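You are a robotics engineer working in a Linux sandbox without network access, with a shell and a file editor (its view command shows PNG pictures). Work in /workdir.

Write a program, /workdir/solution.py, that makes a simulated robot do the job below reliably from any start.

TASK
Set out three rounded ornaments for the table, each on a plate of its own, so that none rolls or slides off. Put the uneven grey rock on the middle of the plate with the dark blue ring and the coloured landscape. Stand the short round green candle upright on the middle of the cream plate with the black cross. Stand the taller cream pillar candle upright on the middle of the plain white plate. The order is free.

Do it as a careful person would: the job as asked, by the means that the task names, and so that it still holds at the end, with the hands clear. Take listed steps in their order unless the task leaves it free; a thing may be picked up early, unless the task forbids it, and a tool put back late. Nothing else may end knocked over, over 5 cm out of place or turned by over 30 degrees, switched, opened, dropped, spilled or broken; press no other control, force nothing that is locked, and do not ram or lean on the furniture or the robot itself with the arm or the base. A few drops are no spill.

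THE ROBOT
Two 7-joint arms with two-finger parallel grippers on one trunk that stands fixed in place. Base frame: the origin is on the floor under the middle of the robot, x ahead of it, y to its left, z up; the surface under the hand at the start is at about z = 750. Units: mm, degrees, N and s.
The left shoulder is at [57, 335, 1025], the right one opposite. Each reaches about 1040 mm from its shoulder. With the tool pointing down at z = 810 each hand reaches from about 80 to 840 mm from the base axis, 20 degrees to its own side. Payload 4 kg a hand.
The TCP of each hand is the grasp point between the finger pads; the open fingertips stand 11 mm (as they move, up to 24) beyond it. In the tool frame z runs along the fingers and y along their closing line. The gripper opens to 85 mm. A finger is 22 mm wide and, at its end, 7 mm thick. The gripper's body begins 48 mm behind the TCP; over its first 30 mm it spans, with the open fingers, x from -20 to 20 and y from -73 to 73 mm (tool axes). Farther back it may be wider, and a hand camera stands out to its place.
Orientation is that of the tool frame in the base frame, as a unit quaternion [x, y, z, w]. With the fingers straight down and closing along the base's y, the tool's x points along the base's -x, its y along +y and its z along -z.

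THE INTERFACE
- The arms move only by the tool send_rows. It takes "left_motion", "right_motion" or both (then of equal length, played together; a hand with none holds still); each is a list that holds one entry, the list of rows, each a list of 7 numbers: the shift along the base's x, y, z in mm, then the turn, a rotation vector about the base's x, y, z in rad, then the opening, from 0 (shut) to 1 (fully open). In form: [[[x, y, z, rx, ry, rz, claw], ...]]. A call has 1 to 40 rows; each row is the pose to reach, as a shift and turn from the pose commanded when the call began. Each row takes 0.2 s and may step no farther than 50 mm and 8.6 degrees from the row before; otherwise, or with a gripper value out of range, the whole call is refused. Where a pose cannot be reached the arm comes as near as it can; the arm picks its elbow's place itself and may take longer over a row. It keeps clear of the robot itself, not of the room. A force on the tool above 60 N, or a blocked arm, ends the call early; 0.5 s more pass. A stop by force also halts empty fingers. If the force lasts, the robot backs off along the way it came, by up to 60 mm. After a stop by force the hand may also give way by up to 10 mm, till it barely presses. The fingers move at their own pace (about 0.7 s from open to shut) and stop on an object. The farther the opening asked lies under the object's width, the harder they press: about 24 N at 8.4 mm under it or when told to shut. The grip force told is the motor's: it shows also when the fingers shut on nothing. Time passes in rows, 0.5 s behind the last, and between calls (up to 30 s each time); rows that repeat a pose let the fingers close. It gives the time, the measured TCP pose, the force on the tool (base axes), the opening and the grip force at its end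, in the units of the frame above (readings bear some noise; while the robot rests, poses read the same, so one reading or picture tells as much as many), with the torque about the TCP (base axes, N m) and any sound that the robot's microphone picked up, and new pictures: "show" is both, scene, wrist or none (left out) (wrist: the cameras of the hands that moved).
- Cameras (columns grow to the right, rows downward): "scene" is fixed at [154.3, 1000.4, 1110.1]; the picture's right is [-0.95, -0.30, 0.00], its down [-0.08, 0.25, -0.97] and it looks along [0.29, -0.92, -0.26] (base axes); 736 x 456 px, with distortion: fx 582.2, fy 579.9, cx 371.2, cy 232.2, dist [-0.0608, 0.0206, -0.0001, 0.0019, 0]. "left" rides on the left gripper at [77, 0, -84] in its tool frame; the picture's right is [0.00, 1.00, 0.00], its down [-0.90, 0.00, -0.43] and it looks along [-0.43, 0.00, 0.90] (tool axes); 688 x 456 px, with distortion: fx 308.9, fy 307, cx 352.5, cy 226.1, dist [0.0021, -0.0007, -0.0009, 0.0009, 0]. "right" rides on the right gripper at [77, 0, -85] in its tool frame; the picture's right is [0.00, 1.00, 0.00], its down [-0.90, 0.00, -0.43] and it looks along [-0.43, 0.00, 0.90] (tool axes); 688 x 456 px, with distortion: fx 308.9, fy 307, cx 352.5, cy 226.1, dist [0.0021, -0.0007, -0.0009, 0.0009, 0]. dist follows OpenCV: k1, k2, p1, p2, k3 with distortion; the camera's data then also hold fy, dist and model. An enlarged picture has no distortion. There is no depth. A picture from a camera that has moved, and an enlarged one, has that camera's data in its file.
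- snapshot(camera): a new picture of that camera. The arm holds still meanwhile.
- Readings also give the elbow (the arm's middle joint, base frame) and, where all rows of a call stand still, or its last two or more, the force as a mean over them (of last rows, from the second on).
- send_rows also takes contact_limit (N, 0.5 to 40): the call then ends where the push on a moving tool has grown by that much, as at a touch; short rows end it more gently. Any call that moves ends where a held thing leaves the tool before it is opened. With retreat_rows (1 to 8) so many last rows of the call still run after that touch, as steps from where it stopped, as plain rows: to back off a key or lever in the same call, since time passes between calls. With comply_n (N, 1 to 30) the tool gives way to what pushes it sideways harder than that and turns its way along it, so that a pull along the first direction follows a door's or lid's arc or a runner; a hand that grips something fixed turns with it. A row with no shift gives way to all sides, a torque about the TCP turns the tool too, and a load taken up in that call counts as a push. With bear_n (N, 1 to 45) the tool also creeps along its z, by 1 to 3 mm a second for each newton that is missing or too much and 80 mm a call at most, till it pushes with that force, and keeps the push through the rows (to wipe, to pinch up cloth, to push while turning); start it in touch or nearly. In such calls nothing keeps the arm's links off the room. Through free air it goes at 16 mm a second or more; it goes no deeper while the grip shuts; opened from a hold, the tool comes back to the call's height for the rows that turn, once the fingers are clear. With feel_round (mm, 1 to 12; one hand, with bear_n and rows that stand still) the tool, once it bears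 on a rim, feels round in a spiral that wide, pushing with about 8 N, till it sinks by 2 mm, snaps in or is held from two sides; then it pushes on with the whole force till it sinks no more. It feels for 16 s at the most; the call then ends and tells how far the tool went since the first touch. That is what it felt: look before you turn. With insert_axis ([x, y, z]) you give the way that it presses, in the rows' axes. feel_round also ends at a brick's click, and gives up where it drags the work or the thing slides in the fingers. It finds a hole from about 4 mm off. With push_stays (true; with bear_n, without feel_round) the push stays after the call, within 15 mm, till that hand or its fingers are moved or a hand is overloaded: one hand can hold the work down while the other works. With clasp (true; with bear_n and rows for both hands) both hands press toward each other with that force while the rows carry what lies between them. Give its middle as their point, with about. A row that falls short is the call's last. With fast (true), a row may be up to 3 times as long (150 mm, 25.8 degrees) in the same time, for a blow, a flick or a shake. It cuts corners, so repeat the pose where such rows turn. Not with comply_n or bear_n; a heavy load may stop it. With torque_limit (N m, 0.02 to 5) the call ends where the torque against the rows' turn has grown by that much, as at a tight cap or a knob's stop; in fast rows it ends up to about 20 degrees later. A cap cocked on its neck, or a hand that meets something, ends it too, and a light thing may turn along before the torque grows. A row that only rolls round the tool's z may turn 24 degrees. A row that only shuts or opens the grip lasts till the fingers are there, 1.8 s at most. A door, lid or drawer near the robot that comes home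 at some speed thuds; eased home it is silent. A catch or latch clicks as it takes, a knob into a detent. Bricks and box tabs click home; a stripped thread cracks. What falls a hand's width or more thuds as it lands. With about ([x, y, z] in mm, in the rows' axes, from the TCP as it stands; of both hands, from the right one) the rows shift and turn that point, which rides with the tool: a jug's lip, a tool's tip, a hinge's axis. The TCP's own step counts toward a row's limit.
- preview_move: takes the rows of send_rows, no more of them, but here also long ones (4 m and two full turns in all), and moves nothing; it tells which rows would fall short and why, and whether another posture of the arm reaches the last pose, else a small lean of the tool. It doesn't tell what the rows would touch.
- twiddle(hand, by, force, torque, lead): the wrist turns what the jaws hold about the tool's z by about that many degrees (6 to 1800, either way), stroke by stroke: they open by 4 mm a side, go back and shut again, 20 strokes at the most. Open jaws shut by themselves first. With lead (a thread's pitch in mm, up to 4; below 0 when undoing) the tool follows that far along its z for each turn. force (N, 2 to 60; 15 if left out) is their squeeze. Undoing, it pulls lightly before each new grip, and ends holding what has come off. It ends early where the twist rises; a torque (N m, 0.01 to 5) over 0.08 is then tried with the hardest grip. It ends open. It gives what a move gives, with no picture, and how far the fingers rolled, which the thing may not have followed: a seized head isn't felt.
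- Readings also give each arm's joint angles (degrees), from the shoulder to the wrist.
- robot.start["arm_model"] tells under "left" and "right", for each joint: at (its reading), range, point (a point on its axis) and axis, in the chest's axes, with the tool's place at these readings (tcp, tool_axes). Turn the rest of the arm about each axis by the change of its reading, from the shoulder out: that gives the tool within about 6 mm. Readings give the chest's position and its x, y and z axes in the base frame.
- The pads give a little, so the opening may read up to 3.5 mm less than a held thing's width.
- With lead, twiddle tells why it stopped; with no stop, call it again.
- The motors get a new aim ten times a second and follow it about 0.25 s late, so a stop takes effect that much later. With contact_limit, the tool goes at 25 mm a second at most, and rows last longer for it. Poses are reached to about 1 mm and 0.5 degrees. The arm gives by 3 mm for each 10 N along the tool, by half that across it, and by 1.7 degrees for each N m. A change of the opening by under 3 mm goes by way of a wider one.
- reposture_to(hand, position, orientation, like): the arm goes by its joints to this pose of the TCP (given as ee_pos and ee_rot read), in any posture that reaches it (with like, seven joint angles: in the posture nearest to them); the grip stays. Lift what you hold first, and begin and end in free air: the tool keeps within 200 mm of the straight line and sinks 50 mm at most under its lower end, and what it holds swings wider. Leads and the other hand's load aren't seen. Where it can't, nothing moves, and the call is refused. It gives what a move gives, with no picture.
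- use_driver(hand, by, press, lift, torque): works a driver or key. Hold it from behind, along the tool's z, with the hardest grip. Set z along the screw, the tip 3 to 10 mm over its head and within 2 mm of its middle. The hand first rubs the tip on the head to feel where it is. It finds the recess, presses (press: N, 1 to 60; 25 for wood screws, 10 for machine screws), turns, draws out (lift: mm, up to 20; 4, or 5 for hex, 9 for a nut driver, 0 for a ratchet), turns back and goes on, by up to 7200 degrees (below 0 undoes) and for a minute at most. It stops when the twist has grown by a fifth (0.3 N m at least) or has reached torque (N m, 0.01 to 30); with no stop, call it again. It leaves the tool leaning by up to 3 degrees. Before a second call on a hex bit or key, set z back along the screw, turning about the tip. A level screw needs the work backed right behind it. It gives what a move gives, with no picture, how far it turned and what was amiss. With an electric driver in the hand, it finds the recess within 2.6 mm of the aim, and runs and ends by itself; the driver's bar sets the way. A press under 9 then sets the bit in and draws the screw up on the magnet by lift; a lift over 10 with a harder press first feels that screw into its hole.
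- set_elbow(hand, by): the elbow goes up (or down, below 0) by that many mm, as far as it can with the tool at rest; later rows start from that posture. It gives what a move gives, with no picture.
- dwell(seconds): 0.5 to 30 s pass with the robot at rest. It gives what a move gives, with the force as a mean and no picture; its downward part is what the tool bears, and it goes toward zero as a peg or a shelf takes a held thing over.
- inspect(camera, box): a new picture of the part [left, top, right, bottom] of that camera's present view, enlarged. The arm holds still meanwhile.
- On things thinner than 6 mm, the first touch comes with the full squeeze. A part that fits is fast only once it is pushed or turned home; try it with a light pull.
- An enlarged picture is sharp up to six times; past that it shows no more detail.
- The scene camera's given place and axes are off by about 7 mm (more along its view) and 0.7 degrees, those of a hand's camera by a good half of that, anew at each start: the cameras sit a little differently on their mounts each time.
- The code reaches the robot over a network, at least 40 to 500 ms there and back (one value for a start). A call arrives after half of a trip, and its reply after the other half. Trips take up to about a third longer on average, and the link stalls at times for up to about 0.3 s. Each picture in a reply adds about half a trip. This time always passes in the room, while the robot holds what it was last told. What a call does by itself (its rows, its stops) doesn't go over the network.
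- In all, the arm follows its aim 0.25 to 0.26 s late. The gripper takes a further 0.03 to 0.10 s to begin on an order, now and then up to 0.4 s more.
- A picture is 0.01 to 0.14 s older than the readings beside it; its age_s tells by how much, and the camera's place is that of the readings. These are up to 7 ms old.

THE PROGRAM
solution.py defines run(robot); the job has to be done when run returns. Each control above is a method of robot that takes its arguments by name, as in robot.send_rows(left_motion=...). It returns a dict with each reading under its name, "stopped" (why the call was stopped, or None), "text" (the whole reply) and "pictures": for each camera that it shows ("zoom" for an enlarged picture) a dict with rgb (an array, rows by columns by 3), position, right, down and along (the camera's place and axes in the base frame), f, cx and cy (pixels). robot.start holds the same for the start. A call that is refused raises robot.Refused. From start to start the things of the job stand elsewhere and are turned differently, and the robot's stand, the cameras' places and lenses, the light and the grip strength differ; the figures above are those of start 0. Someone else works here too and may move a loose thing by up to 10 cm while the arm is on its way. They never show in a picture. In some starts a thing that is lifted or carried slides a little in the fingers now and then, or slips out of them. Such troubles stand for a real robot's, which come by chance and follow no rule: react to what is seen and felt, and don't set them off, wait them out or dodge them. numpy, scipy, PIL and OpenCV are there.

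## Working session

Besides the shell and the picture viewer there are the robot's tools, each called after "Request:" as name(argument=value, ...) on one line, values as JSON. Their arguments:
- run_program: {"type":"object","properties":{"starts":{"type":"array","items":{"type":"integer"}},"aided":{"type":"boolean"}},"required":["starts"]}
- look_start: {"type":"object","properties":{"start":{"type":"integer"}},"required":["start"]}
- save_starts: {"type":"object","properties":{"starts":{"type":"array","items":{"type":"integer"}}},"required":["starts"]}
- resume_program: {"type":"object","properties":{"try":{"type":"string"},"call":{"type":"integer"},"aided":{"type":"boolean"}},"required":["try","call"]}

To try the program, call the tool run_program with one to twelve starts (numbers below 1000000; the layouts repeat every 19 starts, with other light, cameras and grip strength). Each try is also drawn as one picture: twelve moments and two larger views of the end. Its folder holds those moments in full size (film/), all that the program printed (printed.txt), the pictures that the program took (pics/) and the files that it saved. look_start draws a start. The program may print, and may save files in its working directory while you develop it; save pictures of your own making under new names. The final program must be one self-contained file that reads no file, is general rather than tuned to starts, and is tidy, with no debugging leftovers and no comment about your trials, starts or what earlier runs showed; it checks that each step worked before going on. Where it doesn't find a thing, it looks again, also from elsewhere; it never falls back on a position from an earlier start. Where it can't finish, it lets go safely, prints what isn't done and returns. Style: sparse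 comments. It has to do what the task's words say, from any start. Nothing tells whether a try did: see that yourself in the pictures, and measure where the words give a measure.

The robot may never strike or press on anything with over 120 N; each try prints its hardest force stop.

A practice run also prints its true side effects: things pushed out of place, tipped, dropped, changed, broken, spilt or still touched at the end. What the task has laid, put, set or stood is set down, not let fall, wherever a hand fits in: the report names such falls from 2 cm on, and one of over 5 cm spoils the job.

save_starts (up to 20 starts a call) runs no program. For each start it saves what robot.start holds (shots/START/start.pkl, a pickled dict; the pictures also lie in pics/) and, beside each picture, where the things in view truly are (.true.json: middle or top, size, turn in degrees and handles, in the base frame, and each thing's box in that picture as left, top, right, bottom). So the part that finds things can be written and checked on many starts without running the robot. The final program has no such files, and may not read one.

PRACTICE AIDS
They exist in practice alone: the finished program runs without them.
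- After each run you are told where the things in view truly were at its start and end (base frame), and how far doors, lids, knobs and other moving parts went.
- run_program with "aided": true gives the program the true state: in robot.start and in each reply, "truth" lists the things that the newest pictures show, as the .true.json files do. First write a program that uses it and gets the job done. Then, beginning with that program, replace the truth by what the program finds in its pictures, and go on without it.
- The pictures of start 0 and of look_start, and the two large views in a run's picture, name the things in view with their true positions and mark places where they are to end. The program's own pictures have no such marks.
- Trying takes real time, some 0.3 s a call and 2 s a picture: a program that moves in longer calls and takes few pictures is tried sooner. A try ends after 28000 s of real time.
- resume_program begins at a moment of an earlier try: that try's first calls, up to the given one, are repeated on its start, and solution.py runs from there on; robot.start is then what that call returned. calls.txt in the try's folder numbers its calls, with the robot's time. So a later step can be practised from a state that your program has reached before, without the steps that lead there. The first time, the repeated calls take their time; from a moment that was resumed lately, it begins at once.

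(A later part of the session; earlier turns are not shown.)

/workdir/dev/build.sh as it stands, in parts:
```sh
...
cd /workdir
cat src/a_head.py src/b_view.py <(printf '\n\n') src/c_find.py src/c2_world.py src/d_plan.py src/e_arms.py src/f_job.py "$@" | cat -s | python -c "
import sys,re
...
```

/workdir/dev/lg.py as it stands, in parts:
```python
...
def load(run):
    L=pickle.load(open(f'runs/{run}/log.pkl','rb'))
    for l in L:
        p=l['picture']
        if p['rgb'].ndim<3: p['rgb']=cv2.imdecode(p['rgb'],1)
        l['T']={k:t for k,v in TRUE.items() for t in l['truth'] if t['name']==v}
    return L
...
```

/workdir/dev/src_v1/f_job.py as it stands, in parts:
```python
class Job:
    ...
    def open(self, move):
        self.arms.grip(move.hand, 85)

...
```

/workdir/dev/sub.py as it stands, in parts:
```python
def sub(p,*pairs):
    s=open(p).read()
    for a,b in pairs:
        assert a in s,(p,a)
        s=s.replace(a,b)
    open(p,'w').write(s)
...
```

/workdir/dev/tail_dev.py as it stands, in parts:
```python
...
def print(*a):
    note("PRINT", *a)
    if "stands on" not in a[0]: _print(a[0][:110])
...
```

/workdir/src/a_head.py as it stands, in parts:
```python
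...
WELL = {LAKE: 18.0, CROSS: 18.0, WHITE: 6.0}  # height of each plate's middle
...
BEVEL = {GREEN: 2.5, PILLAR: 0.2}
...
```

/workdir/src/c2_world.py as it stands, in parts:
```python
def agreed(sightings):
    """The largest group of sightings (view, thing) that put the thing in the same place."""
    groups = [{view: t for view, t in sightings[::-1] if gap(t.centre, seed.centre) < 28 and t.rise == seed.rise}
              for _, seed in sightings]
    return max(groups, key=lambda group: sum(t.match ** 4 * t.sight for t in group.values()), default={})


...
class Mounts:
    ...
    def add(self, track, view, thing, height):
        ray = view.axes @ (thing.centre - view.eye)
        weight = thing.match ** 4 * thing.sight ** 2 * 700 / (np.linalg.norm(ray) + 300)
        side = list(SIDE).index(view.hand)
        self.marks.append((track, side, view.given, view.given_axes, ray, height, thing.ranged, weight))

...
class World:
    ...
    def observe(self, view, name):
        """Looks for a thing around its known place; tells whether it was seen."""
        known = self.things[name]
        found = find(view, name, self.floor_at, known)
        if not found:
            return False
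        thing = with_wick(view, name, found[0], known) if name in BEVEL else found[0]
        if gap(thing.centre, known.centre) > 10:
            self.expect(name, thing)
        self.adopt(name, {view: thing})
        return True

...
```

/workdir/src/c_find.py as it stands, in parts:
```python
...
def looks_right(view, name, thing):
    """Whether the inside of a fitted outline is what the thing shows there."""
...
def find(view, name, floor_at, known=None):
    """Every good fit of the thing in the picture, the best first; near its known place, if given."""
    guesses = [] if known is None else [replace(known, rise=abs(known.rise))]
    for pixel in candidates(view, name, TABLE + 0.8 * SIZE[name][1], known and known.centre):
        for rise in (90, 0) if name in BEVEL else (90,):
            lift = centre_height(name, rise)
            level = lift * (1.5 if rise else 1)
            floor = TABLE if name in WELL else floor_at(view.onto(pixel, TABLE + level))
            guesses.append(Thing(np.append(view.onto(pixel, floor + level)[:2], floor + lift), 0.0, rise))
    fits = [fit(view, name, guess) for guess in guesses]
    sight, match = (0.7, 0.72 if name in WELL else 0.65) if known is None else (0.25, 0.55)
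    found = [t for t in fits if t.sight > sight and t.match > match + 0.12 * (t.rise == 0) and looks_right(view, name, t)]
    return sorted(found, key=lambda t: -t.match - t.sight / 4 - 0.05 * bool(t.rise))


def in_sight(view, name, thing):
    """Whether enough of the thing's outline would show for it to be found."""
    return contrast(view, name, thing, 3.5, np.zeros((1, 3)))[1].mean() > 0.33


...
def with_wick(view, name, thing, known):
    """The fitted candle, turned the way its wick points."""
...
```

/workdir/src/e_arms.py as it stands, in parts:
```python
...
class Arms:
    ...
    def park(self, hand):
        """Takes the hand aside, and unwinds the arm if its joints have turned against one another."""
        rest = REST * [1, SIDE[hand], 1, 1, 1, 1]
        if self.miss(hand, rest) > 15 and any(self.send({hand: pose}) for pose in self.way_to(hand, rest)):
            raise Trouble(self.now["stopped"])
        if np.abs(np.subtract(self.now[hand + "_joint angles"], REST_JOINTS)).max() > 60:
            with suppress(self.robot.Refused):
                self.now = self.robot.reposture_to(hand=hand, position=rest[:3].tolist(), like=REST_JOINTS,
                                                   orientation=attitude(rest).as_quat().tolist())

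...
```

```bash
cd /workdir; for r in runs/012_start20 runs/012_start33; do echo $r; sed -n '/PRELUDE END/,$p' $r/notes.txt | grep -vE "search|grip (left|right) 85" | sed -E 's/true yaw.*//' | cut -c1-260; done
```

```text
runs/012_start20
[143] PRELUDE END
[154] park left [91.7, 80.3, 64.6, 131.1, -7.0, -20.2, -83.0] -> [-22.3, 16.0, 0.5, 86.9, -0.3, 77.4, 22.7] 11.4s
[186] park left [-6.5, 45.0, -57.8, 47.0, 53.6, 76.6, -33.4] -> [-22.6, 15.9, -0.3, 87.0, 0.1, 77.2, 22.5] 15.5s
[189] see 24 grey rock [ 834.4 -403.   773.5] yaw 44 rise 90 m 0.85 s 1.00 ERR 1.8 
[189] plan grey rock landscape plate right 44 [ 833. -405.  779.   44.   25.    0.] [ 395. -193.  797.   83.   25.    0.] 0.2s
[189] route [ 614. -299.  854.   63.   25.    0.] aside 0 lift 57
[194] see 25 grey rock [ 834.4 -404.8  773.5] yaw 45 rise 90 m 0.85 s 1.00 ERR 3.2 
[201] grip right 0 39.0 [-26.8, 82.9, -69.3, 33.4, 51.1, 66.3, 44.4]
[201] route [ 614. -300.  854.   63.   25.    0.] aside 0 lift 57
[212] see 27 landscape plate [ 396.  -191.4  759. ] yaw 0 rise 90 m 1.00 s 0.51 ERR 1.4 
[218] lower True [-0.4  0.3  1.4  0.2 -0.2 -0.3] 38.6
[218] see 28 landscape plate [ 396.8 -191.3  759. ] yaw 0 rise 90 m 1.00 s 0.53 ERR 1.5 
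[227] see 29 landscape plate [ 396.1 -189.8  759. ] yaw 0 rise 90 m 1.00 s 1.00 ERR 0.3 
[227] see 29 grey rock [ 397.5 -190.6  791.5] yaw 85 rise 90 m 0.78 s 1.00 ERR 1.6 
[230] see 30 green candle [618.3 203.7 783. ] yaw 199 rise 0 m 1.00 s 1.00 ERR 2.3 
[233] see 31 green candle [618.7 203.2 783. ] yaw 199 rise 0 m 1.00 s 1.00 ERR 2.8 
[233] plan green candle cross plate right 68 [618. 203. 783.  19.  50.   0.] [ 717. -174.  792.  118.  -40.    0.] 0.1s
[233] route [610.  -1. 849.  69.   5.   0.] aside 60 lift 57
[244] grip right 0 68.0 [-108.7, -66.9, -141.7, 79.5, -62.9, 0.5, 15.0]
[244] route [610.  -1. 849.  69.   5.   0.] aside 60 lift 57
[257] see 33 cross plate [ 728.1 -192.6  759. ] yaw 18 rise 90 m 0.92 s 0.29 ERR 20.8 
[259] see 34 cross plate MISSED {'name': 'painted cross plate', 'centre': [717.0, -175.0, 759.0], 'size': [253.0, 230.0, 18.0], 'yaw': 4.0, 'tilt': 0, 'foot_top_z': [750.0, 768.0]}
[265] lower True [ 0.7  0.4  2.1 -0.1  0.   0.1] 68.0
[265] see 35 cross plate MISSED {'name': 'painted cross plate', 'centre': [717.0, -175.0, 759.0], 'size': [253.0, 230.0, 18.0], 'yaw': 4.0, 'tilt': 0, 'foot_top_z': [750.0, 768.0]}
[269] UNREACH right 2 right hand would fall short: row 7, 8, 9, 10 (row 7: joint 4, 6 at its end (1 is at the shoulder); short by 11.0 mm and 17.0 degrees; another posture of the arm reaches the last pose) [-132.7, -67.5, -133.2, 51.5, -2.6, 67.8, 93.3] [[703.
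[284] park right [-132.7, -67.5, -133.2, 51.5, -2.6, 67.8, 93.3] -> [-23.0, 15.8, -0.6, 87.1, 0.0, 77.0, 22.4] 14.6s
[287] see 36 cross plate [ 717.1 -174.9  759. ] yaw 3 rise 90 m 1.00 s 0.97 ERR 0.1 
[287] see 36 green candle [ 727.9 -191.6  791. ] yaw 208 rise 90 m 1.00 s 1.00 ERR 0.4 
[287] plan green candle cross plate right 23 [ 728. -192.  795.   12.    0.    0.] [ 717. -175.  795.   13.    0.    0.] 0.1s
[287] route [ 723. -183.  852.   12.    0.    0.] aside 0 lift 57
[291] see 37 green candle [ 727.7 -191.6  791. ] yaw 208 rise 90 m 1.00 s 1.00 ERR 0.5 
[298] grip right 0 67.7 [10.0, 65.0, -5.2, 43.3, 5.0, 71.3, -1.6]
[298] route [ 722. -183.  852.   12.    0.    0.] aside 0 lift 57
[304] see 39 cross plate [ 716.3 -175.3  759. ] yaw 3 rise 90 m 1.00 s 0.40 ERR 0.7 
[310] lower True [ 0.9  0.3  0.7 -0.2  0.2 -0.3] 67.7
[310] see 40 cross plate [ 716.  -174.8  759. ] yaw 177 rise 90 m 1.00 s 0.32 ERR 1.0 
[318] see 41 cross plate [ 717.  -174.9  759. ] yaw 182 rise 90 m 1.00 s 1.00 ERR 0.1 
[318] see 41 green candle [ 718.  -174.1  791. ] yaw 103 rise 90 m 1.00 s 1.00 ERR 0.9 
[322] see 42 cream pillar candle [418.9 400.9 786. ] yaw 252 rise 0 m 0.76 s 1.00 ERR 4.3 
[324] see 43 cream pillar candle [418.9 400.5 786. ] yaw 252 rise 0 m 0.75 s 1.00 ERR 4.0 
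[324] plan cream pillar candle white plate left 43 [410. 374. 786.  72.  30.   0.] [403.  82. 834.  39. -60.   0.] 0.1s
[324] route [407. 228. 906.  56. -15.   0.] aside 0 lift 72
[330] park right [53.9, 23.4, -13.6, 99.6, 21.8, 15.8, -19.4] -> [-7.3, 16.1, 20.7, 87.6, -6.0, 77.4, 28.8] 5.4s
[342] grip left 0 71.4 [26.7, 36.9, 11.1, 131.2, 63.9, 26.2, -150.9]
[342] route [407. 228. 906.  56. -15.   0.] aside 0 lift 72
[354] see 45 white plate MISSED {'name': 'side plate', 'centre': [402.0, 82.0, 760.0], 'size': [200.0, 197.0, 20.0], 'yaw': -89.0, 'tilt': 0, 'foot_top_z': [750.0, 770.0]}
[360] lower True [-0.6  0.3 -0.2  0.1 -0.1  0.1] 71.4
[360] see 46 white plate [386.7  71.1 760.5] yaw 0 rise 90 m 0.74 s 0.26 ERR 18.8 
[362] see 47 white plate MISSED {'name': 'side plate', 'centre': [402.0, 82.0, 760.0], 'size': [200.0, 197.0, 20.0], 'yaw': -89.0, 'tilt': 0, 'foot_top_z': [750.0, 770.0]}
[364] see 48 white plate MISSED {'name': 'side plate', 'centre': [402.0, 82.0, 760.0], 'size': [200.0, 197.0, 20.0], 'yaw': -89.0, 'tilt': 0, 'foot_top_z': [750.0, 770.0]}
[370] lower True [-0.9 -0.5 -0.4  0.2  0.1  0.1] 71.1
[370] see 49 white plate MISSED {'name': 'side plate', 'centre': [402.0, 82.0, 760.0], 'size': [200.0, 197.0, 20.0], 'yaw': -89.0, 'tilt': 0, 'foot_top_z': [750.0, 770.0]}
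[381] see 50 white plate [402.4  82.9 760.5] yaw 0 rise 90 m 1.00 s 1.00 ERR 1.0 
[381] see 50 cream pillar candle [385.1  70.8 806. ] yaw 129 rise 90 m 1.00 s 1.00 ERR 1.2 
[381] plan cream pillar candle white plate left 14 [385.  71. 834. -39.   0.   0.] [402.  83. 834. -36.   0.   0.] 0.1s
[381] route [394.  77. 906. -37.   0.   0.] aside 0 lift 72
[385] see 51 cream pillar candle [385.1  70.8 806. ] yaw 129 rise 90 m 1.00 s 1.00 ERR 1.2 
[392] grip left 0 71.6 [15.1, 35.8, -33.8, 108.8, 28.0, 43.7, -26.0]
[392] route [394.  77. 906. -37.   0.   0.] aside 0 lift 72
[398] see 53 white plate [401.   83.2 760.5] yaw 0 rise 90 m 1.00 s 0.67 ERR 1.6 
[404] lower True [-1.   0.7  0.1  0.1 -0.3  0. ] 71.6
[404] see 54 white plate [400.9  83.1 760.5] yaw 0 rise 90 m 1.00 s 0.61 ERR 1.6 
[411] see 55 white plate [402.1  82.8 760.5] yaw 0 rise 90 m 1.00 s 1.00 ERR 0.8 
[411] see 55 cream pillar candle [399.9  84.  806. ] yaw 54 rise 90 m 1.00 s 1.00 ERR 1.1 
[415] park left [-7.2, -0.5, -42.1, 113.6, -0.5, 49.2, 1.0] -> [-34.0, 16.9, -15.6, 86.7, 4.4, 77.1, 18.0] 3.6s
[418] see 56 landscape plate [ 396.2 -190.1  759. ] yaw 0 rise 90 m 1.00 s 1.00 ERR 0.2 
[418] see 56 grey rock [ 397.6 -190.2  791.5] yaw 85 rise 90 m 0.79 s 1.00 ERR 1.6 
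[421] see 57 cross plate [ 717.  -174.9  759. ] yaw 182 rise 90 m 1.00 s 1.00 ERR 0.1 
[421] see 57 green candle [ 718.  -174.1  791. ] yaw 103 rise 90 m 1.00 s 1.00 ERR 0.9 
[424] park right [13.2, 32.3, 0.1, 68.6, -0.3, 61.5, 0.5] -> [-16.4, 15.6, 8.6, 87.4, -2.6, 76.8, 25.0] 3.6s
[428] see 58 white plate [402.1  82.8 760.5] yaw 0 rise 90 m 1.00 s 1.00 ERR 0.8 
[428] see 58 cream pillar candle [400.3  84.  806. ] yaw 54 rise 90 m 1.00 s 1.00 ERR 0.7 
[432] park left [-5.6, 0.0, -40.9, 113.2, -0.1, 49.6, 0.7] -> [-34.5, 16.8, -16.0, 86.6, 4.5, 77.4, 18.3] 3.7s
[432] PRINT The grey rock stands on the landscape plate.
[432] PRINT The green candle stands on the cross plate.
[432] PRINT The cream pillar candle stands on the white plate.
runs/012_start33
[123] PRELUDE END
[144] park right [-23.0, 64.9, -19.6, 130.4, 64.0, -58.3, 21.3] -> [-24.1, 16.0, -2.3, 86.8, 0.8, 77.2, 21.5] 21.0s
[173] park left [-5.9, 44.6, -55.7, 46.0, 51.5, 76.5, -31.8] -> [-22.9, 15.9, -0.4, 86.9, 0.0, 77.2, 22.6] 13.3s
[175] see 22 grey rock [ 697.1 -207.3  773.5] yaw 157 rise 90 m 0.83 s 1.00 ERR 1.0 
[175] plan grey rock landscape plate right 23 [ 697. -207.  777.  -23.   -5.    0.] [ 323. -378.  795.  -10.   -5.    0.] 0.3s
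[175] route [ 510. -293.  852.  -17.   -5.    0.] aside 0 lift 57
[180] see 23 grey rock [ 696.4 -205.4  773.5] yaw 158 rise 90 m 0.81 s 1.00 ERR 2.3 
[187] grip right 0 39.0 [-4.9, 72.3, -49.2, 46.8, 44.0, 78.6, -51.8]
[187] route [ 510. -292.  852.  -17.   -5.    0.] aside 0 lift 57
[196] see 25 landscape plate [ 321.7 -377.   759. ] yaw 0 rise 90 m 1.00 s 0.44 ERR 1.3 
[202] lower True [ 0.4 -0.5 -0.3 -0.1  0.1 -0.1] 39.0
[202] see 26 landscape plate [ 322.1 -377.1  759. ] yaw 0 rise 90 m 1.00 s 0.35 ERR 0.9 
[209] see 27 landscape plate [ 321.4 -376.9  759. ] yaw 0 rise 90 m 1.00 s 1.00 ERR 1.6 
[209] see 27 grey rock [ 323.3 -376.6  791.5] yaw 173 rise 90 m 0.71 s 1.00 ERR 2.2 
[214] see 28 green candle [543.4 -39.8 773. ] yaw 0 rise -90 m 0.99 s 1.00 ERR 5.4 
[214] plan green candle None right 41 [543. -40. 777.  31. -20.   0.] [499. -84. 783.  75.  70.   0.] 7.8s
[214] route [521. -62. 830.  53.  25.   0.] aside 0 lift 47
[228] see 29 green candle [539.4 -44.3 783. ] yaw 238 rise 0 m 0.99 s 1.00 ERR 0.7 
[228] plan green candle cross plate left 45 [ 539.  -45.  783. -122.  -30.    0.] [756.  68. 792. -21.  60.   0.] 0.2s
[228] route [647.  12. 849. -71.  15.   0.] aside 0 lift 57
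[238] park right [21.2, 73.6, -54.8, 28.9, 46.9, 108.4, -14.0] -> [-22.6, 15.9, -0.3, 87.1, 0.2, 77.0, 22.2] 10.1s
[251] grip left 0 68.4 [43.6, 65.1, -20.4, 57.5, 46.7, 78.6, 49.4]
[251] route [647.  12. 849. -71.  15.   0.] aside 0 lift 57
[264] see 31 cross plate MISSED {'name': 'painted cross plate', 'centre': [755.0, 68.0, 759.0], 'size': [253.0, 230.0, 18.0], 'yaw': -91.0, 'tilt': 0, 'foot_top_z': [750.0, 768.0]}
[269] lower True [ 0.9 -0.7  6.5 -0.   0.1 -0. ] 68.4
[269] see 32 cross plate [753.2  67.8 759. ] yaw 267 rise 90 m 0.98 s 0.26 ERR 1.8 
[277] see 33 cross plate [755.2  68.6 759. ] yaw 270 rise 90 m 1.00 s 1.00 ERR 0.6 
[277] see 33 green candle [755.4  68.9 791. ] yaw 69 rise 90 m 1.00 s 1.00 ERR 1.1 
[281] park left [25.0, 43.6, 11.9, 48.0, -9.7, 71.8, 5.1] -> [-6.0, 15.9, 21.7, 88.0, -5.9, 77.2, 28.2] 4.1s
[285] see 34 cream pillar candle [499.4 161.2 786. ] yaw 205 rise 0 m 0.77 s 1.00 ERR 3.6 
[287] see 35 cream pillar candle [499.4 161.1 786. ] yaw 205 rise 0 m 0.77 s 1.00 ERR 3.6 
[287] plan cream pillar candle white plate left 37 [474. 149. 786.  25.  30.   0.] [306.  32. 834.  10. -60.   0.] 0.2s
[287] route [424.  41. 906.  17. -15.   0.] aside 60 lift 72
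[291] park right [21.6, 5.3, -28.1, 125.2, 21.3, 7.9, -20.6] -> [-28.3, 16.2, -7.5, 86.7, 1.8, 77.2, 20.8] 4.4s
[303] grip left 0 71.4 [67.9, 43.9, 36.5, 122.9, 27.4, 7.7, -94.6]
[303] route [424.  41. 906.  17. -15.   0.] aside 60 lift 72
[313] see 37 white plate MISSED {'name': 'side plate', 'centre': [304.0, 35.0, 760.0], 'size': [200.0, 197.0, 20.0], 'yaw': 114.0, 'tilt': 0, 'foot_top_z': [750.0, 770.0]}
[319] lower True [ 0.2 -0.1  2.6  0.1 -0.3  0.3] 71.4
[319] see 38 white plate [285.8  27.6 760.5] yaw 0 rise 90 m 0.59 s 0.31 ERR 19.6 
[321] see 39 white plate MISSED {'name': 'side plate', 'centre': [304.0, 35.0, 760.0], 'size': [200.0, 197.0, 20.0], 'yaw': 114.0, 'tilt': 0, 'foot_top_z': [750.0, 770.0]}
[322] see 40 white plate MISSED {'name': 'side plate', 'centre': [304.0, 35.0, 760.0], 'size': [200.0, 197.0, 20.0], 'yaw': 114.0, 'tilt': 0, 'foot_top_z': [750.0, 770.0]}
[328] lower True [-0.9  0.1  2.7  0.1  0.   0.1] 71.4
[328] see 41 white plate MISSED {'name': 'side plate', 'centre': [304.0, 35.0, 760.0], 'size': [200.0, 197.0, 20.0], 'yaw': 114.0, 'tilt': 0, 'foot_top_z': [750.0, 770.0]}
[338] see 42 white plate [303.7  35.3 760.5] yaw 0 rise 90 m 1.00 s 1.00 ERR 0.4 
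[338] see 42 cream pillar candle [283.9  27.3 806. ] yaw 100 rise 90 m 1.00 s 1.00 ERR 1.1 
[338] plan cream pillar candle white plate left 13 [284.  27. 834. -54.   0.   0.] [304.  35. 834. -50.   0.   0.] 0.2s
[338] route [294.  31. 906. -52.   0.   0.] aside 0 lift 72
[342] see 43 cream pillar candle [283.9  27.3 806. ] yaw 100 rise 90 m 0.99 s 1.00 ERR 1.2 
[348] grip left 0 72.2 [42.2, 28.2, -15.0, 116.5, 11.7, 36.6, -11.4]
[348] route [294.  31. 906. -52.   0.   0.] aside 0 lift 72
[354] see 45 white plate [302.9  35.9 760.5] yaw 0 rise 90 m 1.00 s 0.67 ERR 1.4 
[360] lower True [-0.5 -0.4  1.9 -0.2  0.2 -0.1] 72.2
[360] see 46 white plate [302.7  35.5 760.5] yaw 0 rise 90 m 1.00 s 0.64 ERR 1.4 
[366] see 47 white plate [303.8  35.5 760.5] yaw 0 rise 90 m 1.00 s 1.00 ERR 0.5 
[366] see 47 cream pillar candle [301.8  35.  806. ] yaw 40 rise 90 m 1.00 s 1.00 ERR 1.2 
[370] park left [31.4, -6.3, -16.9, 119.2, -2.6, 49.6, 2.8] -> [-5.4, 16.3, 23.2, 87.4, -6.7, 77.8, 29.1] 3.7s
[372] see 48 landscape plate [ 321.4 -376.9  759. ] yaw 0 rise 90 m 1.00 s 1.00 ERR 1.6 
[372] see 48 grey rock [ 322.3 -376.4  791.5] yaw -8 rise 90 m 0.69 s 1.00 ERR 3.1 
[375] park right [-28.3, -25.0, -9.3, 130.3, -7.9, 57.3, 12.3] -> [-26.5, 16.3, -5.6, 86.8, 1.6, 77.2, 21.0] 2.7s
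[379] see 49 cross plate [755.3  68.3 759. ] yaw 268 rise 90 m 1.00 s 1.00 ERR 0.4 
[379] see 49 green candle [755.4  68.9 791. ] yaw 69 rise 90 m 1.00 s 1.00 ERR 1.1 
[383] see 50 white plate [304.3  35.1 760.5] yaw 0 rise 90 m 1.00 s 1.00 ERR 0.3 
[383] see 50 cream pillar candle [302.2  35.  806. ] yaw 40 rise 90 m 1.00 s 1.00 ERR 0.8 
[386] park left [45.0, -6.6, -5.3, 119.6, -0.5, 49.3, 0.6] -> [6.3, 17.9, 39.9, 87.8, -11.8, 78.6, 34.6] 3.7s
[386] PRINT The grey rock stands on the landscape plate.
[386] PRINT The green candle stands on the cross plate.
[386] PRINT The cream pillar candle stands on the white plate.
```

```bash
cd /workdir; python - <<'EOF'
import sys; sys.path.insert(0,'dev')
from sub import sub, between
sub('src/c_find.py',
 ('''    sight, match = (0.7, 0.72 if name in WELL else 0.65) if known is None else (0.25, 0.55)
''','''    sight, match = (0.7, 0.65) if known is None else (0.32, 0.55)
    match = 0.72 if name in WELL else match
'''),
 ('''    found = [t for t in fits if t.sight > sight and t.match > match + 0.12 * (t.rise == 0) and looks_right(view, name, t)]
    return sorted(found, key=lambda t: -t.match - t.sight / 4 - 0.05 * bool(t.rise))
''','''    return [t for t in fits if t.sight > sight and t.match > match + 0.12 * (t.rise == 0) and looks_right(view, name, t)]
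'''),
 ('"""Every good fit of the thing in the picture, the best first; near its known place, if given."""','"""Every good fit of the thing in the picture; near its known place, if that is given."""'),
 ('.mean() > 0.33', '.mean() > 0.38'),
 ('def in_sight(', '''def merit(thing):
    return thing.match + thing.sight / 4 + 0.06 * np.sign(thing.rise)


def in_sight('''))
sub('src/c2_world.py',
 ('''    groups = [{view: t for view, t in sightings[::-1] if''','''    sightings = sorted(sightings, key=lambda s: merit(s[1]))
    groups = [{view: t for view, t in sightings if'''),
 ('for _, seed in sightings]', 'for _, seed in sightings[::-1]]'),
 ('thing = with_wick(view, name, found[0], known) if name in BEVEL else found[0]', 'thing = max((with_wick(view, name, t, known) if name in BEVEL else t for t in found), key=merit)'))
sub('src/e_arms.py', ('REST_JOINTS)).max() > 60', 'REST_JOINTS)).max() > 85'))
EOF
dev/build.sh dev/tail_dev.py
python - <<'EOF'
import json,glob
tall={}
for f in glob.glob('/workdir/shots/*/pics/*.true.json')+glob.glob('/workdir/shots/*/*.true.json'):
    d=json.load(open(f)); d=d if isinstance(d,list) else d.get('things',d)
    for t in d:
        z=t.get('foot_top_z',[0,t.get('top_z',0)])[1]
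        if z>870: tall.setdefault(t['name'],set()).add((*[round(c,-1) for c in t['centre'][:2]],z,*t.get('size',[0,0])[:2]))
for k,v in tall.items(): print(k,sorted(v)[:6])
EOF
```

```text
1069 solution.py
glass brewing chamber [(790.0, -700.0, 1105.0, 88.0, 86.0)]
```

Request:
run_program(starts=[38,39,40,41,42,43,44,45,46,47], aided=true)

```text
start 38: the program ran to its end; ended at 176 s after 104 calls; force stops 0; side effects: none; picture: runs/013_start38/film.png
truly, at the start (base frame, mm): grey rock middle [732.0, -332.0, 773.0], turned 64.0 degrees; painted lake plate middle [353.0, -298.0, 759.0], turned -98.0 degrees; green candle middle [529.0, 66.0, 776.0], turned 72.0 degrees; painted cross plate middle [802.0, -93.0, 759.0], turned 178.0 degrees; cream pillar candle middle [360.0, 497.0, 804.0], turned 0.0 degrees; side plate middle [432.0, 298.0, 760.0], turned -111.0 degrees; mug middle [650.0, 400.0, 797.0], turned -160.0 degrees; gas knob middle [699.0, -478.0, 789.0], turned to 0.0 degrees (shut 0.0, open 120.0); butane burner middle [693.0, -515.0, 792.0], turned 171.0 degrees; igniter button middle [688.0, -547.0, 795.0], slid to -0.0 (shut 0.0, open 4.0); bamboo stirring paddle middle [577.0, -596.0, 772.0], turned 142.0 degrees; paper towel middle [521.0, -583.0, 753.0], its own corners [[638.0, -554.0, 752.0], [442.0, -505.0, 760.0], [411.0, -615.0, 751.0], [614.0, -665.0, 751.0]], 93% lying open; teaspoon middle [590.0, 530.0, 757.0], turned -10.0 degrees; black chamber stand middle [538.0, -614.0, 786.0], turned -180.0 degrees; mug middle [800.0, 380.0, 797.0], turned 150.0 degrees
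truly, at the end (base frame, mm): grey rock middle [353.0, -299.0, 791.0], turned 23.0 degrees; painted lake plate middle [353.0, -298.0, 759.0], turned -99.0 degrees; green candle middle [801.0, -92.0, 794.0], turned 49.0 degrees; painted cross plate middle [802.0, -93.0, 759.0], turned 178.0 degrees; cream pillar candle middle [433.0, 298.0, 810.0], turned -50.0 degrees; side plate middle [432.0, 298.0, 760.0], turned -111.0 degrees; bamboo stirring paddle middle [577.0, -596.0, 772.0], turned 142.0 degrees; black chamber stand middle [538.0, -614.0, 786.0], turned -180.0 degrees; paper towel middle [521.0, -583.0, 753.0], its own corners [[638.0, -554.0, 752.0], [442.0, -505.0, 760.0], [411.0, -615.0, 751.0], [614.0, -665.0, 751.0]], 93% lying open; teaspoon middle [590.0, 530.0, 757.0], turned -10.0 degrees; black coffee scoop middle [470.0, -680.0, 756.0], turned 142.0 degrees; smoked plastic grounds cup middle [359.0, -671.0, 778.0], turned 172.0 degrees; mug middle [650.0, 400.0, 797.0], turned -160.0 degrees; gas knob middle [699.0, -478.0, 789.0], turned to 0.0 degrees (shut 0.0, open 120.0); butane burner middle [693.0, -515.0, 792.0], turned 171.0 degrees; sponge middle [630.0, 700.0, 766.0]
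truly, parts that move: gas knob turns from 0 (shut) to 120 (open) degrees: 0 at the start, 0 to 0 on the way, 0 at the end; igniter button slides from 0 (shut) to 4 (open) mm: -0 at the start, -0 to -0 on the way, -0 at the end

start 39: the program ran to its end; ended at 235 s after 109 calls; force stops 0; side effects: none; picture: runs/013_start39/film.png
truly, at the start (base frame, mm): grey rock middle [833.0, -403.0, 773.0], turned -121.0 degrees; painted lake plate middle [396.0, -190.0, 759.0], turned 2.0 degrees; green candle middle [729.0, 200.0, 776.0], turned 106.0 degrees; painted cross plate middle [717.0, -175.0, 759.0], turned 4.0 degrees; cream pillar candle middle [300.0, 498.0, 804.0], turned -168.0 degrees; side plate middle [402.0, 82.0, 760.0], turned -89.0 degrees; smoked plastic grounds cup middle [359.0, -671.0, 778.0], turned 172.0 degrees; black coffee scoop middle [470.0, -680.0, 756.0], turned 142.0 degrees; black chamber stand middle [538.0, -614.0, 786.0], turned 180.0 degrees; paper towel middle [521.0, -584.0, 753.0], its own corners [[638.0, -554.0, 752.0], [442.0, -505.0, 760.0], [410.0, -615.0, 751.0], [614.0, -665.0, 751.0]], 93% lying open; bamboo stirring paddle middle [577.0, -596.0, 772.0], turned 142.0 degrees; igniter button middle [687.0, -547.0, 795.0], slid to -0.0 (shut 0.0, open 4.0); butane burner middle [693.0, -515.0, 792.0], turned 171.0 degrees; gas knob middle [698.0, -478.0, 789.0], turned to 0.0 degrees (shut 0.0, open 120.0); mug middle [650.0, 400.0, 797.0], turned -160.0 degrees; glass brewing chamber middle [839.0, -646.0, 979.0], turned 174.0 degrees
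truly, at the end (base frame, mm): grey rock middle [396.0, -190.0, 791.0], turned -81.0 degrees; painted lake plate middle [396.0, -190.0, 759.0], turned 2.0 degrees; green candle middle [717.0, -174.0, 794.0], turned 79.0 degrees; painted cross plate middle [717.0, -175.0, 759.0], turned 4.0 degrees; cream pillar candle middle [401.0, 84.0, 810.0], turned -179.0 degrees; side plate middle [402.0, 82.0, 760.0], turned -89.0 degrees; bamboo stirring paddle middle [577.0, -596.0, 772.0], turned 142.0 degrees; black chamber stand middle [538.0, -614.0, 786.0], turned 180.0 degrees; paper towel middle [521.0, -584.0, 753.0], its own corners [[638.0, -554.0, 752.0], [442.0, -505.0, 760.0], [410.0, -615.0, 751.0], [614.0, -665.0, 751.0]], 93% lying open; black coffee scoop middle [470.0, -680.0, 756.0], turned 142.0 degrees; teaspoon middle [590.0, 530.0, 757.0], turned -10.0 degrees; smoked plastic grounds cup middle [359.0, -671.0, 778.0], turned 172.0 degrees; mug middle [650.0, 400.0, 797.0], turned -160.0 degrees; gas knob middle [698.0, -478.0, 789.0], turned to 0.0 degrees (shut 0.0, open 120.0); butane burner middle [693.0, -515.0, 792.0], turned 171.0 degrees; glass brewing chamber middle [839.0, -646.0, 979.0], turned 174.0 degrees
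truly, parts that move: igniter button slides from 0 (shut) to 4 (open) mm: -0 at the start, -0 to -0 on the way, -0 at the end; gas knob turns from 0 (shut) to 120 (open) degrees: 0 at the start, 0 to 0 on the way, 0 at the end

start 40: the program ran to its end; ended at 257 s after 157 calls; force stops 0; side effects: none; picture: runs/013_start40/film.png
truly, at the start (base frame, mm): grey rock middle [920.0, -356.0, 773.0], turned -25.0 degrees; painted lake plate middle [493.0, -349.0, 759.0], turned 108.0 degrees; green candle middle [780.0, 168.0, 776.0], turned -18.0 degrees; painted cross plate middle [760.0, -50.0, 759.0], turned 180.0 degrees; cream pillar candle middle [464.0, 359.0, 804.0], turned 147.0 degrees; side plate middle [494.0, 18.0, 760.0], turned 161.0 degrees; mug middle [700.0, 350.0, 797.0], turned -160.0 degrees; smoked plastic grounds cup middle [409.0, -721.0, 778.0], turned 172.0 degrees; black coffee scoop middle [520.0, -730.0, 756.0], turned 142.0 degrees; teaspoon middle [640.0, 480.0, 757.0], turned -10.0 degrees; paper towel middle [571.0, -634.0, 753.0], its own corners [[688.0, -604.0, 752.0], [492.0, -555.0, 760.0], [460.0, -665.0, 751.0], [664.0, -715.0, 751.0]], 93% lying open; black chamber stand middle [588.0, -664.0, 786.0], turned 180.0 degrees; mug middle [850.0, 330.0, 797.0], turned 150.0 degrees; bamboo stirring paddle middle [627.0, -646.0, 772.0], turned 142.0 degrees
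truly, at the end (base frame, mm): grey rock middle [494.0, -353.0, 785.0], turned 4.0 degrees; painted lake plate middle [493.0, -349.0, 759.0], turned 108.0 degrees; green candle middle [758.0, -49.0, 794.0], turned -38.0 degrees; painted cross plate middle [760.0, -50.0, 759.0], turned 180.0 degrees; cream pillar candle middle [492.0, 19.0, 810.0], turned 105.0 degrees; side plate middle [494.0, 18.0, 760.0], turned 161.0 degrees; paper towel middle [571.0, -634.0, 753.0], its own corners [[688.0, -604.0, 752.0], [492.0, -555.0, 760.0], [460.0, -665.0, 751.0], [664.0, -715.0, 751.0]], 93% lying open; black chamber stand middle [588.0, -664.0, 786.0], turned 180.0 degrees; bamboo stirring paddle middle [627.0, -646.0, 772.0], turned 142.0 degrees; teaspoon middle [640.0, 480.0, 757.0], turned -10.0 degrees; smoked plastic grounds cup middle [409.0, -721.0, 778.0], turned 172.0 degrees; black coffee scoop middle [520.0, -730.0, 756.0], turned 142.0 degrees; mug middle [700.0, 350.0, 797.0], turned -160.0 degrees; sponge middle [680.0, 650.0, 766.0]; gas knob middle [748.0, -528.0, 789.0], turned to 0.0 degrees (shut 0.0, open 120.0); igniter button middle [737.0, -598.0, 795.0], slid to -0.0 (shut 0.0, open 4.0)
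truly, parts that move: gas knob turns from 0 (shut) to 120 (open) degrees: 0 at the start, 0 to 0 on the way, 0 at the end; igniter button slides from 0 (shut) to 4 (open) mm: -0 at the start, -0 to -0 on the way, -0 at the end
The green candle: stopped in row 6 (left hand): the held thing left the tool; the commanded pose is now the me
The green candle: stopped in row 6 (right hand): the held thing left the tool; the commanded pose is now the m

start 41: the program ran to its end; ended at 223 s after 110 calls; force stops 0; side effects: none; picture: runs/013_start41/film.png
truly, at the start (base frame, mm): grey rock middle [712.0, -282.0, 773.0], turned -122.0 degrees; painted lake plate middle [427.0, -245.0, 759.0], turned -14.0 degrees; green candle middle [843.0, 178.0, 776.0], turned -136.0 degrees; painted cross plate middle [770.0, -45.0, 759.0], turned 86.0 degrees; cream pillar candle middle [474.0, 391.0, 804.0], turned -25.0 degrees; side plate middle [413.0, 45.0, 760.0], turned 166.0 degrees; mug middle [650.0, 350.0, 797.0], turned -160.0 degrees; smoked plastic grounds cup middle [359.0, -721.0, 778.0], turned 172.0 degrees; black coffee scoop middle [470.0, -730.0, 756.0], turned 142.0 degrees; paper towel middle [521.0, -633.0, 753.0], its own corners [[638.0, -604.0, 752.0], [442.0, -555.0, 760.0], [411.0, -665.0, 751.0], [614.0, -715.0, 751.0]], 93% lying open; black chamber stand middle [538.0, -664.0, 786.0], turned -180.0 degrees; bamboo stirring paddle middle [577.0, -646.0, 772.0], turned 142.0 degrees; teaspoon middle [590.0, 480.0, 757.0], turned -10.0 degrees; mug middle [800.0, 330.0, 797.0], turned 150.0 degrees
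truly, at the end (base frame, mm): grey rock middle [426.0, -245.0, 791.0], turned -150.0 degrees; painted lake plate middle [427.0, -245.0, 759.0], turned -14.0 degrees; green candle middle [770.0, -44.0, 794.0], turned -149.0 degrees; painted cross plate middle [770.0, -45.0, 759.0], turned 85.0 degrees; cream pillar candle middle [414.0, 45.0, 810.0], turned -32.0 degrees; side plate middle [413.0, 45.0, 760.0], turned 166.0 degrees; teaspoon middle [590.0, 480.0, 757.0], turned -10.0 degrees; bamboo stirring paddle middle [577.0, -646.0, 772.0], turned 142.0 degrees; paper towel middle [521.0, -633.0, 753.0], its own corners [[638.0, -604.0, 752.0], [442.0, -555.0, 760.0], [411.0, -665.0, 751.0], [614.0, -715.0, 751.0]], 93% lying open; black chamber stand middle [538.0, -664.0, 786.0], turned -180.0 degrees; mug middle [650.0, 350.0, 797.0], turned -160.0 degrees; gas knob middle [699.0, -528.0, 789.0], turned to 0.0 degrees (shut 0.0, open 120.0); igniter button middle [688.0, -597.0, 795.0], slid to -0.0 (shut 0.0, open 4.0); black coffee scoop middle [470.0, -730.0, 756.0], turned 142.0 degrees; smoked plastic grounds cup middle [359.0, -721.0, 778.0], turned 172.0 degrees; sponge middle [630.0, 650.0, 766.0]
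truly, parts that move: gas knob turns from 0 (shut) to 120 (open) degrees: 0 at the start, 0 to 0 on the way, 0 at the end; igniter button slides from 0 (shut) to 4 (open) mm: -0 at the start, -0 to -0 on the way, -0 at the end

start 42: the program ran to its end; ended at 183 s after 105 calls; force stops 0; side effects: none; picture: runs/013_start42/film.png
truly, at the start (base frame, mm): grey rock middle [778.0, -333.0, 773.0], turned -109.0 degrees; painted lake plate middle [427.0, -230.0, 759.0], turned 138.0 degrees; green candle middle [721.0, 170.0, 776.0], turned 16.0 degrees; painted cross plate middle [856.0, -42.0, 759.0], turned 165.0 degrees; cream pillar candle middle [432.0, 560.0, 804.0], turned -45.0 degrees; side plate middle [507.0, 82.0, 760.0], turned 99.0 degrees; smoked plastic grounds cup middle [409.0, -671.0, 778.0], turned 172.0 degrees; black coffee scoop middle [520.0, -680.0, 756.0], turned 142.0 degrees; black chamber stand middle [588.0, -614.0, 786.0], turned 180.0 degrees; paper towel middle [571.0, -584.0, 753.0], its own corners [[688.0, -554.0, 752.0], [492.0, -505.0, 760.0], [460.0, -615.0, 751.0], [664.0, -665.0, 751.0]], 93% lying open; bamboo stirring paddle middle [627.0, -596.0, 772.0], turned 142.0 degrees; mug middle [700.0, 400.0, 797.0], turned -160.0 degrees; igniter button middle [737.0, -548.0, 795.0], slid to -0.0 (shut 0.0, open 4.0); butane burner middle [743.0, -515.0, 792.0], turned 171.0 degrees; gas knob middle [748.0, -478.0, 789.0], turned to 0.0 degrees (shut 0.0, open 120.0); teaspoon middle [640.0, 530.0, 757.0], turned -10.0 degrees
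truly, at the end (base frame, mm): grey rock middle [425.0, -229.0, 791.0], turned -148.0 degrees; painted lake plate middle [427.0, -230.0, 759.0], turned 138.0 degrees; green candle middle [855.0, -42.0, 794.0], turned 0.0 degrees; painted cross plate middle [856.0, -42.0, 759.0], turned 165.0 degrees; cream pillar candle middle [507.0, 82.0, 810.0], turned -107.0 degrees; side plate middle [507.0, 82.0, 760.0], turned 99.0 degrees; smoked plastic grounds cup middle [409.0, -671.0, 778.0], turned 172.0 degrees; paper towel middle [571.0, -584.0, 753.0], its own corners [[688.0, -554.0, 752.0], [492.0, -505.0, 760.0], [460.0, -615.0, 751.0], [664.0, -665.0, 751.0]], 93% lying open; black chamber stand middle [588.0, -614.0, 786.0], turned 180.0 degrees; bamboo stirring paddle middle [627.0, -596.0, 772.0], turned 142.0 degrees; black coffee scoop middle [520.0, -680.0, 756.0], turned 142.0 degrees; teaspoon middle [640.0, 530.0, 757.0], turned -10.0 degrees; mug middle [700.0, 400.0, 797.0], turned -160.0 degrees; gas knob middle [748.0, -478.0, 789.0], turned to 0.0 degrees (shut 0.0, open 120.0); butane burner middle [743.0, -515.0, 792.0], turned 171.0 degrees
truly, parts that move: igniter button slides from 0 (shut) to 4 (open) mm: -0 at the start, -0 to -0 on the way, -0 at the end; gas knob turns from 0 (shut) to 120 (open) degrees: 0 at the start, 0 to 0 on the way, 0 at the end

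start 43: the program ran to its end; ended at 222 s after 122 calls; force stops 0; side effects: none; picture: runs/013_start43/film.png
truly, at the start (base frame, mm): grey rock middle [760.0, -364.0, 773.0], turned -62.0 degrees; painted lake plate middle [356.0, -337.0, 759.0], turned 129.0 degrees; green candle middle [777.0, 147.0, 776.0], turned 122.0 degrees; painted cross plate middle [790.0, -129.0, 759.0], turned 2.0 degrees; cream pillar candle middle [488.0, 276.0, 804.0], turned 48.0 degrees; side plate middle [422.0, 56.0, 760.0], turned 160.0 degrees; mug middle [650.0, 350.0, 797.0], turned -160.0 degrees; smoked plastic grounds cup middle [359.0, -721.0, 778.0], turned 172.0 degrees; black coffee scoop middle [470.0, -730.0, 756.0], turned 142.0 degrees; paper towel middle [521.0, -634.0, 753.0], its own corners [[638.0, -604.0, 752.0], [442.0, -555.0, 760.0], [410.0, -665.0, 751.0], [614.0, -715.0, 751.0]], 93% lying open; teaspoon middle [590.0, 480.0, 757.0], turned -10.0 degrees; black chamber stand middle [538.0, -664.0, 786.0], turned 180.0 degrees; mug middle [800.0, 330.0, 797.0], turned 150.0 degrees; bamboo stirring paddle middle [577.0, -646.0, 772.0], turned 142.0 degrees
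truly, at the end (base frame, mm): grey rock middle [357.0, -338.0, 791.0], turned 14.0 degrees; painted lake plate middle [356.0, -337.0, 759.0], turned 129.0 degrees; green candle middle [790.0, -129.0, 794.0], turned 102.0 degrees; painted cross plate middle [790.0, -129.0, 759.0], turned 2.0 degrees; cream pillar candle middle [421.0, 57.0, 810.0], turned 19.0 degrees; side plate middle [422.0, 56.0, 760.0], turned 160.0 degrees; teaspoon middle [590.0, 480.0, 757.0], turned -10.0 degrees; bamboo stirring paddle middle [577.0, -646.0, 772.0], turned 142.0 degrees; paper towel middle [521.0, -634.0, 753.0], its own corners [[638.0, -604.0, 752.0], [442.0, -555.0, 760.0], [410.0, -665.0, 751.0], [614.0, -715.0, 751.0]], 93% lying open; black chamber stand middle [538.0, -664.0, 786.0], turned 180.0 degrees; mug middle [650.0, 350.0, 797.0], turned -160.0 degrees; gas knob middle [698.0, -528.0, 789.0], turned to 0.0 degrees (shut 0.0, open 120.0); igniter button middle [687.0, -597.0, 795.0], slid to -0.0 (shut 0.0, open 4.0); black coffee scoop middle [470.0, -730.0, 756.0], turned 142.0 degrees; sponge middle [630.0, 650.0, 766.0]; smoked plastic grounds cup middle [359.0, -721.0, 778.0], turned 172.0 degrees
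truly, parts that move: gas knob turns from 0 (shut) to 120 (open) degrees: 0 at the start, 0 to 0 on the way, 0 at the end; igniter button slides from 0 (shut) to 4 (open) mm: -0 at the start, -0 to -0 on the way, -0 at the end
The green candle: stopped in row 6 (right hand): the held thing left the tool; the commanded pose is now the m

start 44: the program ran to its end; ended at 207 s after 125 calls; force stops 0; side effects: none; picture: runs/013_start44/film.png
truly, at the start (base frame, mm): grey rock middle [893.0, -477.0, 773.0], turned -73.0 degrees; painted lake plate middle [482.0, -332.0, 759.0], turned 173.0 degrees; green candle middle [917.0, 137.0, 776.0], turned 52.0 degrees; painted cross plate middle [902.0, -230.0, 759.0], turned 105.0 degrees; cream pillar candle middle [418.0, 223.0, 804.0], turned -147.0 degrees; side plate middle [490.0, 15.0, 760.0], turned 23.0 degrees
truly, at the end (base frame, mm): grey rock middle [480.0, -335.0, 791.0], turned -4.0 degrees; painted lake plate middle [482.0, -332.0, 759.0], turned 173.0 degrees; green candle middle [900.0, -230.0, 794.0], turned 19.0 degrees; painted cross plate middle [902.0, -230.0, 759.0], turned 105.0 degrees; cream pillar candle middle [489.0, 17.0, 810.0], turned -167.0 degrees; side plate middle [490.0, 15.0, 760.0], turned 23.0 degrees; paper towel middle [571.0, -634.0, 753.0], its own corners [[688.0, -604.0, 752.0], [492.0, -555.0, 760.0], [460.0, -665.0, 751.0], [664.0, -715.0, 751.0]], 93% lying open; black chamber stand middle [588.0, -664.0, 786.0], turned 180.0 degrees; bamboo stirring paddle middle [627.0, -646.0, 772.0], turned 142.0 degrees; teaspoon middle [640.0, 480.0, 757.0], turned -10.0 degrees; smoked plastic grounds cup middle [409.0, -721.0, 778.0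], turned 172.0 degrees; black coffee scoop middle [520.0, -730.0, 756.0], turned 142.0 degrees; mug middle [700.0, 350.0, 797.0], turned -160.0 degrees; gas knob middle [748.0, -528.0, 789.0], turned to 0.0 degrees (shut 0.0, open 120.0); sponge middle [680.0, 650.0, 766.0]; igniter button middle [737.0, -598.0, 795.0], slid to -0.0 (shut 0.0, open 4.0)
truly, parts that move: gas knob turns from 0 (shut) to 120 (open) degrees: 0 at the start, 0 to 0 on the way, 0 at the end; igniter button slides from 0 (shut) to 4 (open) mm: -0 at the start, -0 to -0 on the way, -0 at the end

start 45: the program ran to its end; ended at 169 s after 101 calls; force stops 0; side effects: none; picture: runs/013_start45/film.png
truly, at the start (base frame, mm): grey rock middle [681.0, -233.0, 773.0], turned 107.0 degrees; painted lake plate middle [431.0, -242.0, 759.0], turned -78.0 degrees; green candle middle [722.0, 187.0, 776.0], turned 6.0 degrees; painted cross plate middle [710.0, 0.0, 759.0], turned 180.0 degrees; cream pillar candle middle [327.0, 427.0, 804.0], turned -97.0 degrees; side plate middle [313.0, 87.0, 760.0], turned 179.0 degrees; mug middle [650.0, 400.0, 797.0], turned -160.0 degrees
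truly, at the end (base frame, mm): grey rock middle [429.0, -242.0, 791.0], turned 31.0 degrees; painted lake plate middle [431.0, -242.0, 759.0], turned -78.0 degrees; green candle middle [710.0, -1.0, 794.0], turned 21.0 degrees; painted cross plate middle [710.0, 0.0, 759.0], turned 180.0 degrees; cream pillar candle middle [313.0, 87.0, 810.0], turned -161.0 degrees; side plate middle [313.0, 87.0, 760.0], turned 179.0 degrees; bamboo stirring paddle middle [577.0, -596.0, 772.0], turned 142.0 degrees; black chamber stand middle [538.0, -614.0, 786.0], turned 180.0 degrees; paper towel middle [521.0, -584.0, 753.0], its own corners [[638.0, -554.0, 752.0], [442.0, -505.0, 760.0], [410.0, -615.0, 751.0], [614.0, -665.0, 751.0]], 93% lying open; black coffee scoop middle [470.0, -680.0, 756.0], turned 142.0 degrees; teaspoon middle [590.0, 530.0, 757.0], turned -10.0 degrees; smoked plastic grounds cup middle [359.0, -671.0, 778.0], turned 172.0 degrees; mug middle [650.0, 400.0, 797.0], turned -160.0 degrees; gas knob middle [698.0, -478.0, 789.0], turned to 0.0 degrees (shut 0.0, open 120.0); butane burner middle [693.0, -515.0, 792.0], turned 171.0 degrees
truly, parts that move: gas knob turns from 0 (shut) to 120 (open) degrees: 0 at the start, 0 to 0 on the way, 0 at the end; igniter button slides from 0 (shut) to 4 (open) mm: -0 at the start, -0 to -0 on the way, -0 at the end

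start 46: the program ran to its end; ended at 192 s after 108 calls; force stops 0; side effects: none; picture: runs/013_start46/film.png
truly, at the start (base frame, mm): grey rock middle [837.0, -388.0, 773.0], turned -63.0 degrees; painted lake plate middle [468.0, -346.0, 759.0], turned -174.0 degrees; green candle middle [732.0, 206.0, 776.0], turned -59.0 degrees; painted cross plate middle [790.0, -82.0, 759.0], turned -36.0 degrees; cream pillar candle middle [407.0, 444.0, 804.0], turned 49.0 degrees; side plate middle [423.0, 83.0, 760.0], turned -135.0 degrees; mug middle [700.0, 350.0, 797.0], turned -160.0 degrees; smoked plastic grounds cup middle [409.0, -721.0, 778.0], turned 172.0 degrees; teaspoon middle [640.0, 480.0, 757.0], turned -10.0 degrees; black coffee scoop middle [520.0, -730.0, 756.0], turned 142.0 degrees; paper towel middle [571.0, -634.0, 753.0], its own corners [[688.0, -604.0, 752.0], [492.0, -555.0, 760.0], [460.0, -665.0, 751.0], [664.0, -715.0, 751.0]], 93% lying open; mug middle [850.0, 330.0, 797.0], turned 150.0 degrees; black chamber stand middle [588.0, -664.0, 786.0], turned 180.0 degrees; bamboo stirring paddle middle [627.0, -646.0, 772.0], turned 142.0 degrees
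truly, at the end (base frame, mm): grey rock middle [466.0, -346.0, 791.0], turned -2.0 degrees; painted lake plate middle [468.0, -346.0, 759.0], turned -174.0 degrees; green candle middle [790.0, -82.0, 794.0], turned -77.0 degrees; painted cross plate middle [790.0, -82.0, 759.0], turned -36.0 degrees; cream pillar candle middle [422.0, 83.0, 810.0], turned -4.0 degrees; side plate middle [423.0, 83.0, 760.0], turned -135.0 degrees; paper towel middle [571.0, -634.0, 753.0], its own corners [[688.0, -604.0, 752.0], [492.0, -555.0, 760.0], [460.0, -665.0, 751.0], [664.0, -715.0, 751.0]], 93% lying open; black chamber stand middle [588.0, -664.0, 786.0], turned 180.0 degrees; bamboo stirring paddle middle [627.0, -646.0, 772.0], turned 142.0 degrees; smoked plastic grounds cup middle [409.0, -721.0, 778.0], turned 172.0 degrees; teaspoon middle [640.0, 480.0, 757.0], turned -10.0 degrees; black coffee scoop middle [520.0, -730.0, 756.0], turned 142.0 degrees; mug middle [700.0, 350.0, 797.0], turned -160.0 degrees; gas knob middle [748.0, -528.0, 789.0], turned to 0.0 degrees (shut 0.0, open 120.0); igniter button middle [737.0, -598.0, 795.0], slid to -0.0 (shut 0.0, open 4.0); sponge middle [680.0, 650.0, 766.0]
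truly, parts that move: gas knob turns from 0 (shut) to 120 (open) degrees: 0 at the start, 0 to 0 on the way, 0 at the end; igniter button slides from 0 (shut) to 4 (open) mm: -0 at the start, -0 to -0 on the way, -0 at the end

start 47: the program ran to its end; ended at 242 s after 135 calls; force stops 0; side effects: none; picture: runs/013_start47/film.png
truly, at the start (base frame, mm): grey rock middle [690.0, -357.0, 773.0], turned -36.0 degrees; painted lake plate middle [421.0, -349.0, 759.0], turned 108.0 degrees; green candle middle [567.0, 209.0, 776.0], turned 17.0 degrees; painted cross plate middle [855.0, 56.0, 759.0], turned 95.0 degrees; cream pillar candle middle [385.0, 316.0, 804.0], turned -30.0 degrees; side plate middle [376.0, 39.0, 760.0], turned 178.0 degrees; mug middle [700.0, 350.0, 797.0], turned -160.0 degrees
truly, at the end (base frame, mm): grey rock middle [420.0, -348.0, 791.0], turned 13.0 degrees; painted lake plate middle [421.0, -349.0, 759.0], turned 108.0 degrees; green candle middle [855.0, 56.0, 794.0], turned -5.0 degrees; painted cross plate middle [855.0, 56.0, 759.0], turned 95.0 degrees; cream pillar candle middle [375.0, 40.0, 810.0], turned -70.0 degrees; side plate middle [376.0, 39.0, 760.0], turned 178.0 degrees; paper towel middle [571.0, -634.0, 753.0], its own corners [[688.0, -604.0, 752.0], [492.0, -555.0, 760.0], [460.0, -665.0, 751.0], [664.0, -715.0, 751.0]], 93% lying open; black chamber stand middle [588.0, -664.0, 786.0], turned 180.0 degrees; bamboo stirring paddle middle [627.0, -646.0, 772.0], turned 142.0 degrees; smoked plastic grounds cup middle [409.0, -721.0, 778.0], turned 172.0 degrees; teaspoon middle [640.0, 480.0, 757.0], turned -10.0 degrees; black coffee scoop middle [520.0, -730.0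, 756.0], turned 142.0 degrees; mug middle [700.0, 350.0, 797.0], turned -160.0 degrees; gas knob middle [748.0, -528.0, 789.0], turned to 0.0 degrees (shut 0.0, open 120.0); igniter button middle [737.0, -598.0, 795.0], slid to -0.0 (shut 0.0, open 4.0); sponge middle [680.0, 650.0, 766.0]
truly, parts that move: gas knob turns from 0 (shut) to 120 (open) degrees: 0 at the start, 0 to 0 on the way, 0 at the end; igniter button slides from 0 (shut) to 4 (open) mm: -0 at the start, -0 to -0 on the way, -0 at the end
The green candle: stopped in row 6 (left hand): the held thing left the tool; the commanded pose is now the me
The cream pillar candle: stopped in row 6 (left hand): the held thing left the tool; the commanded pose is now
```

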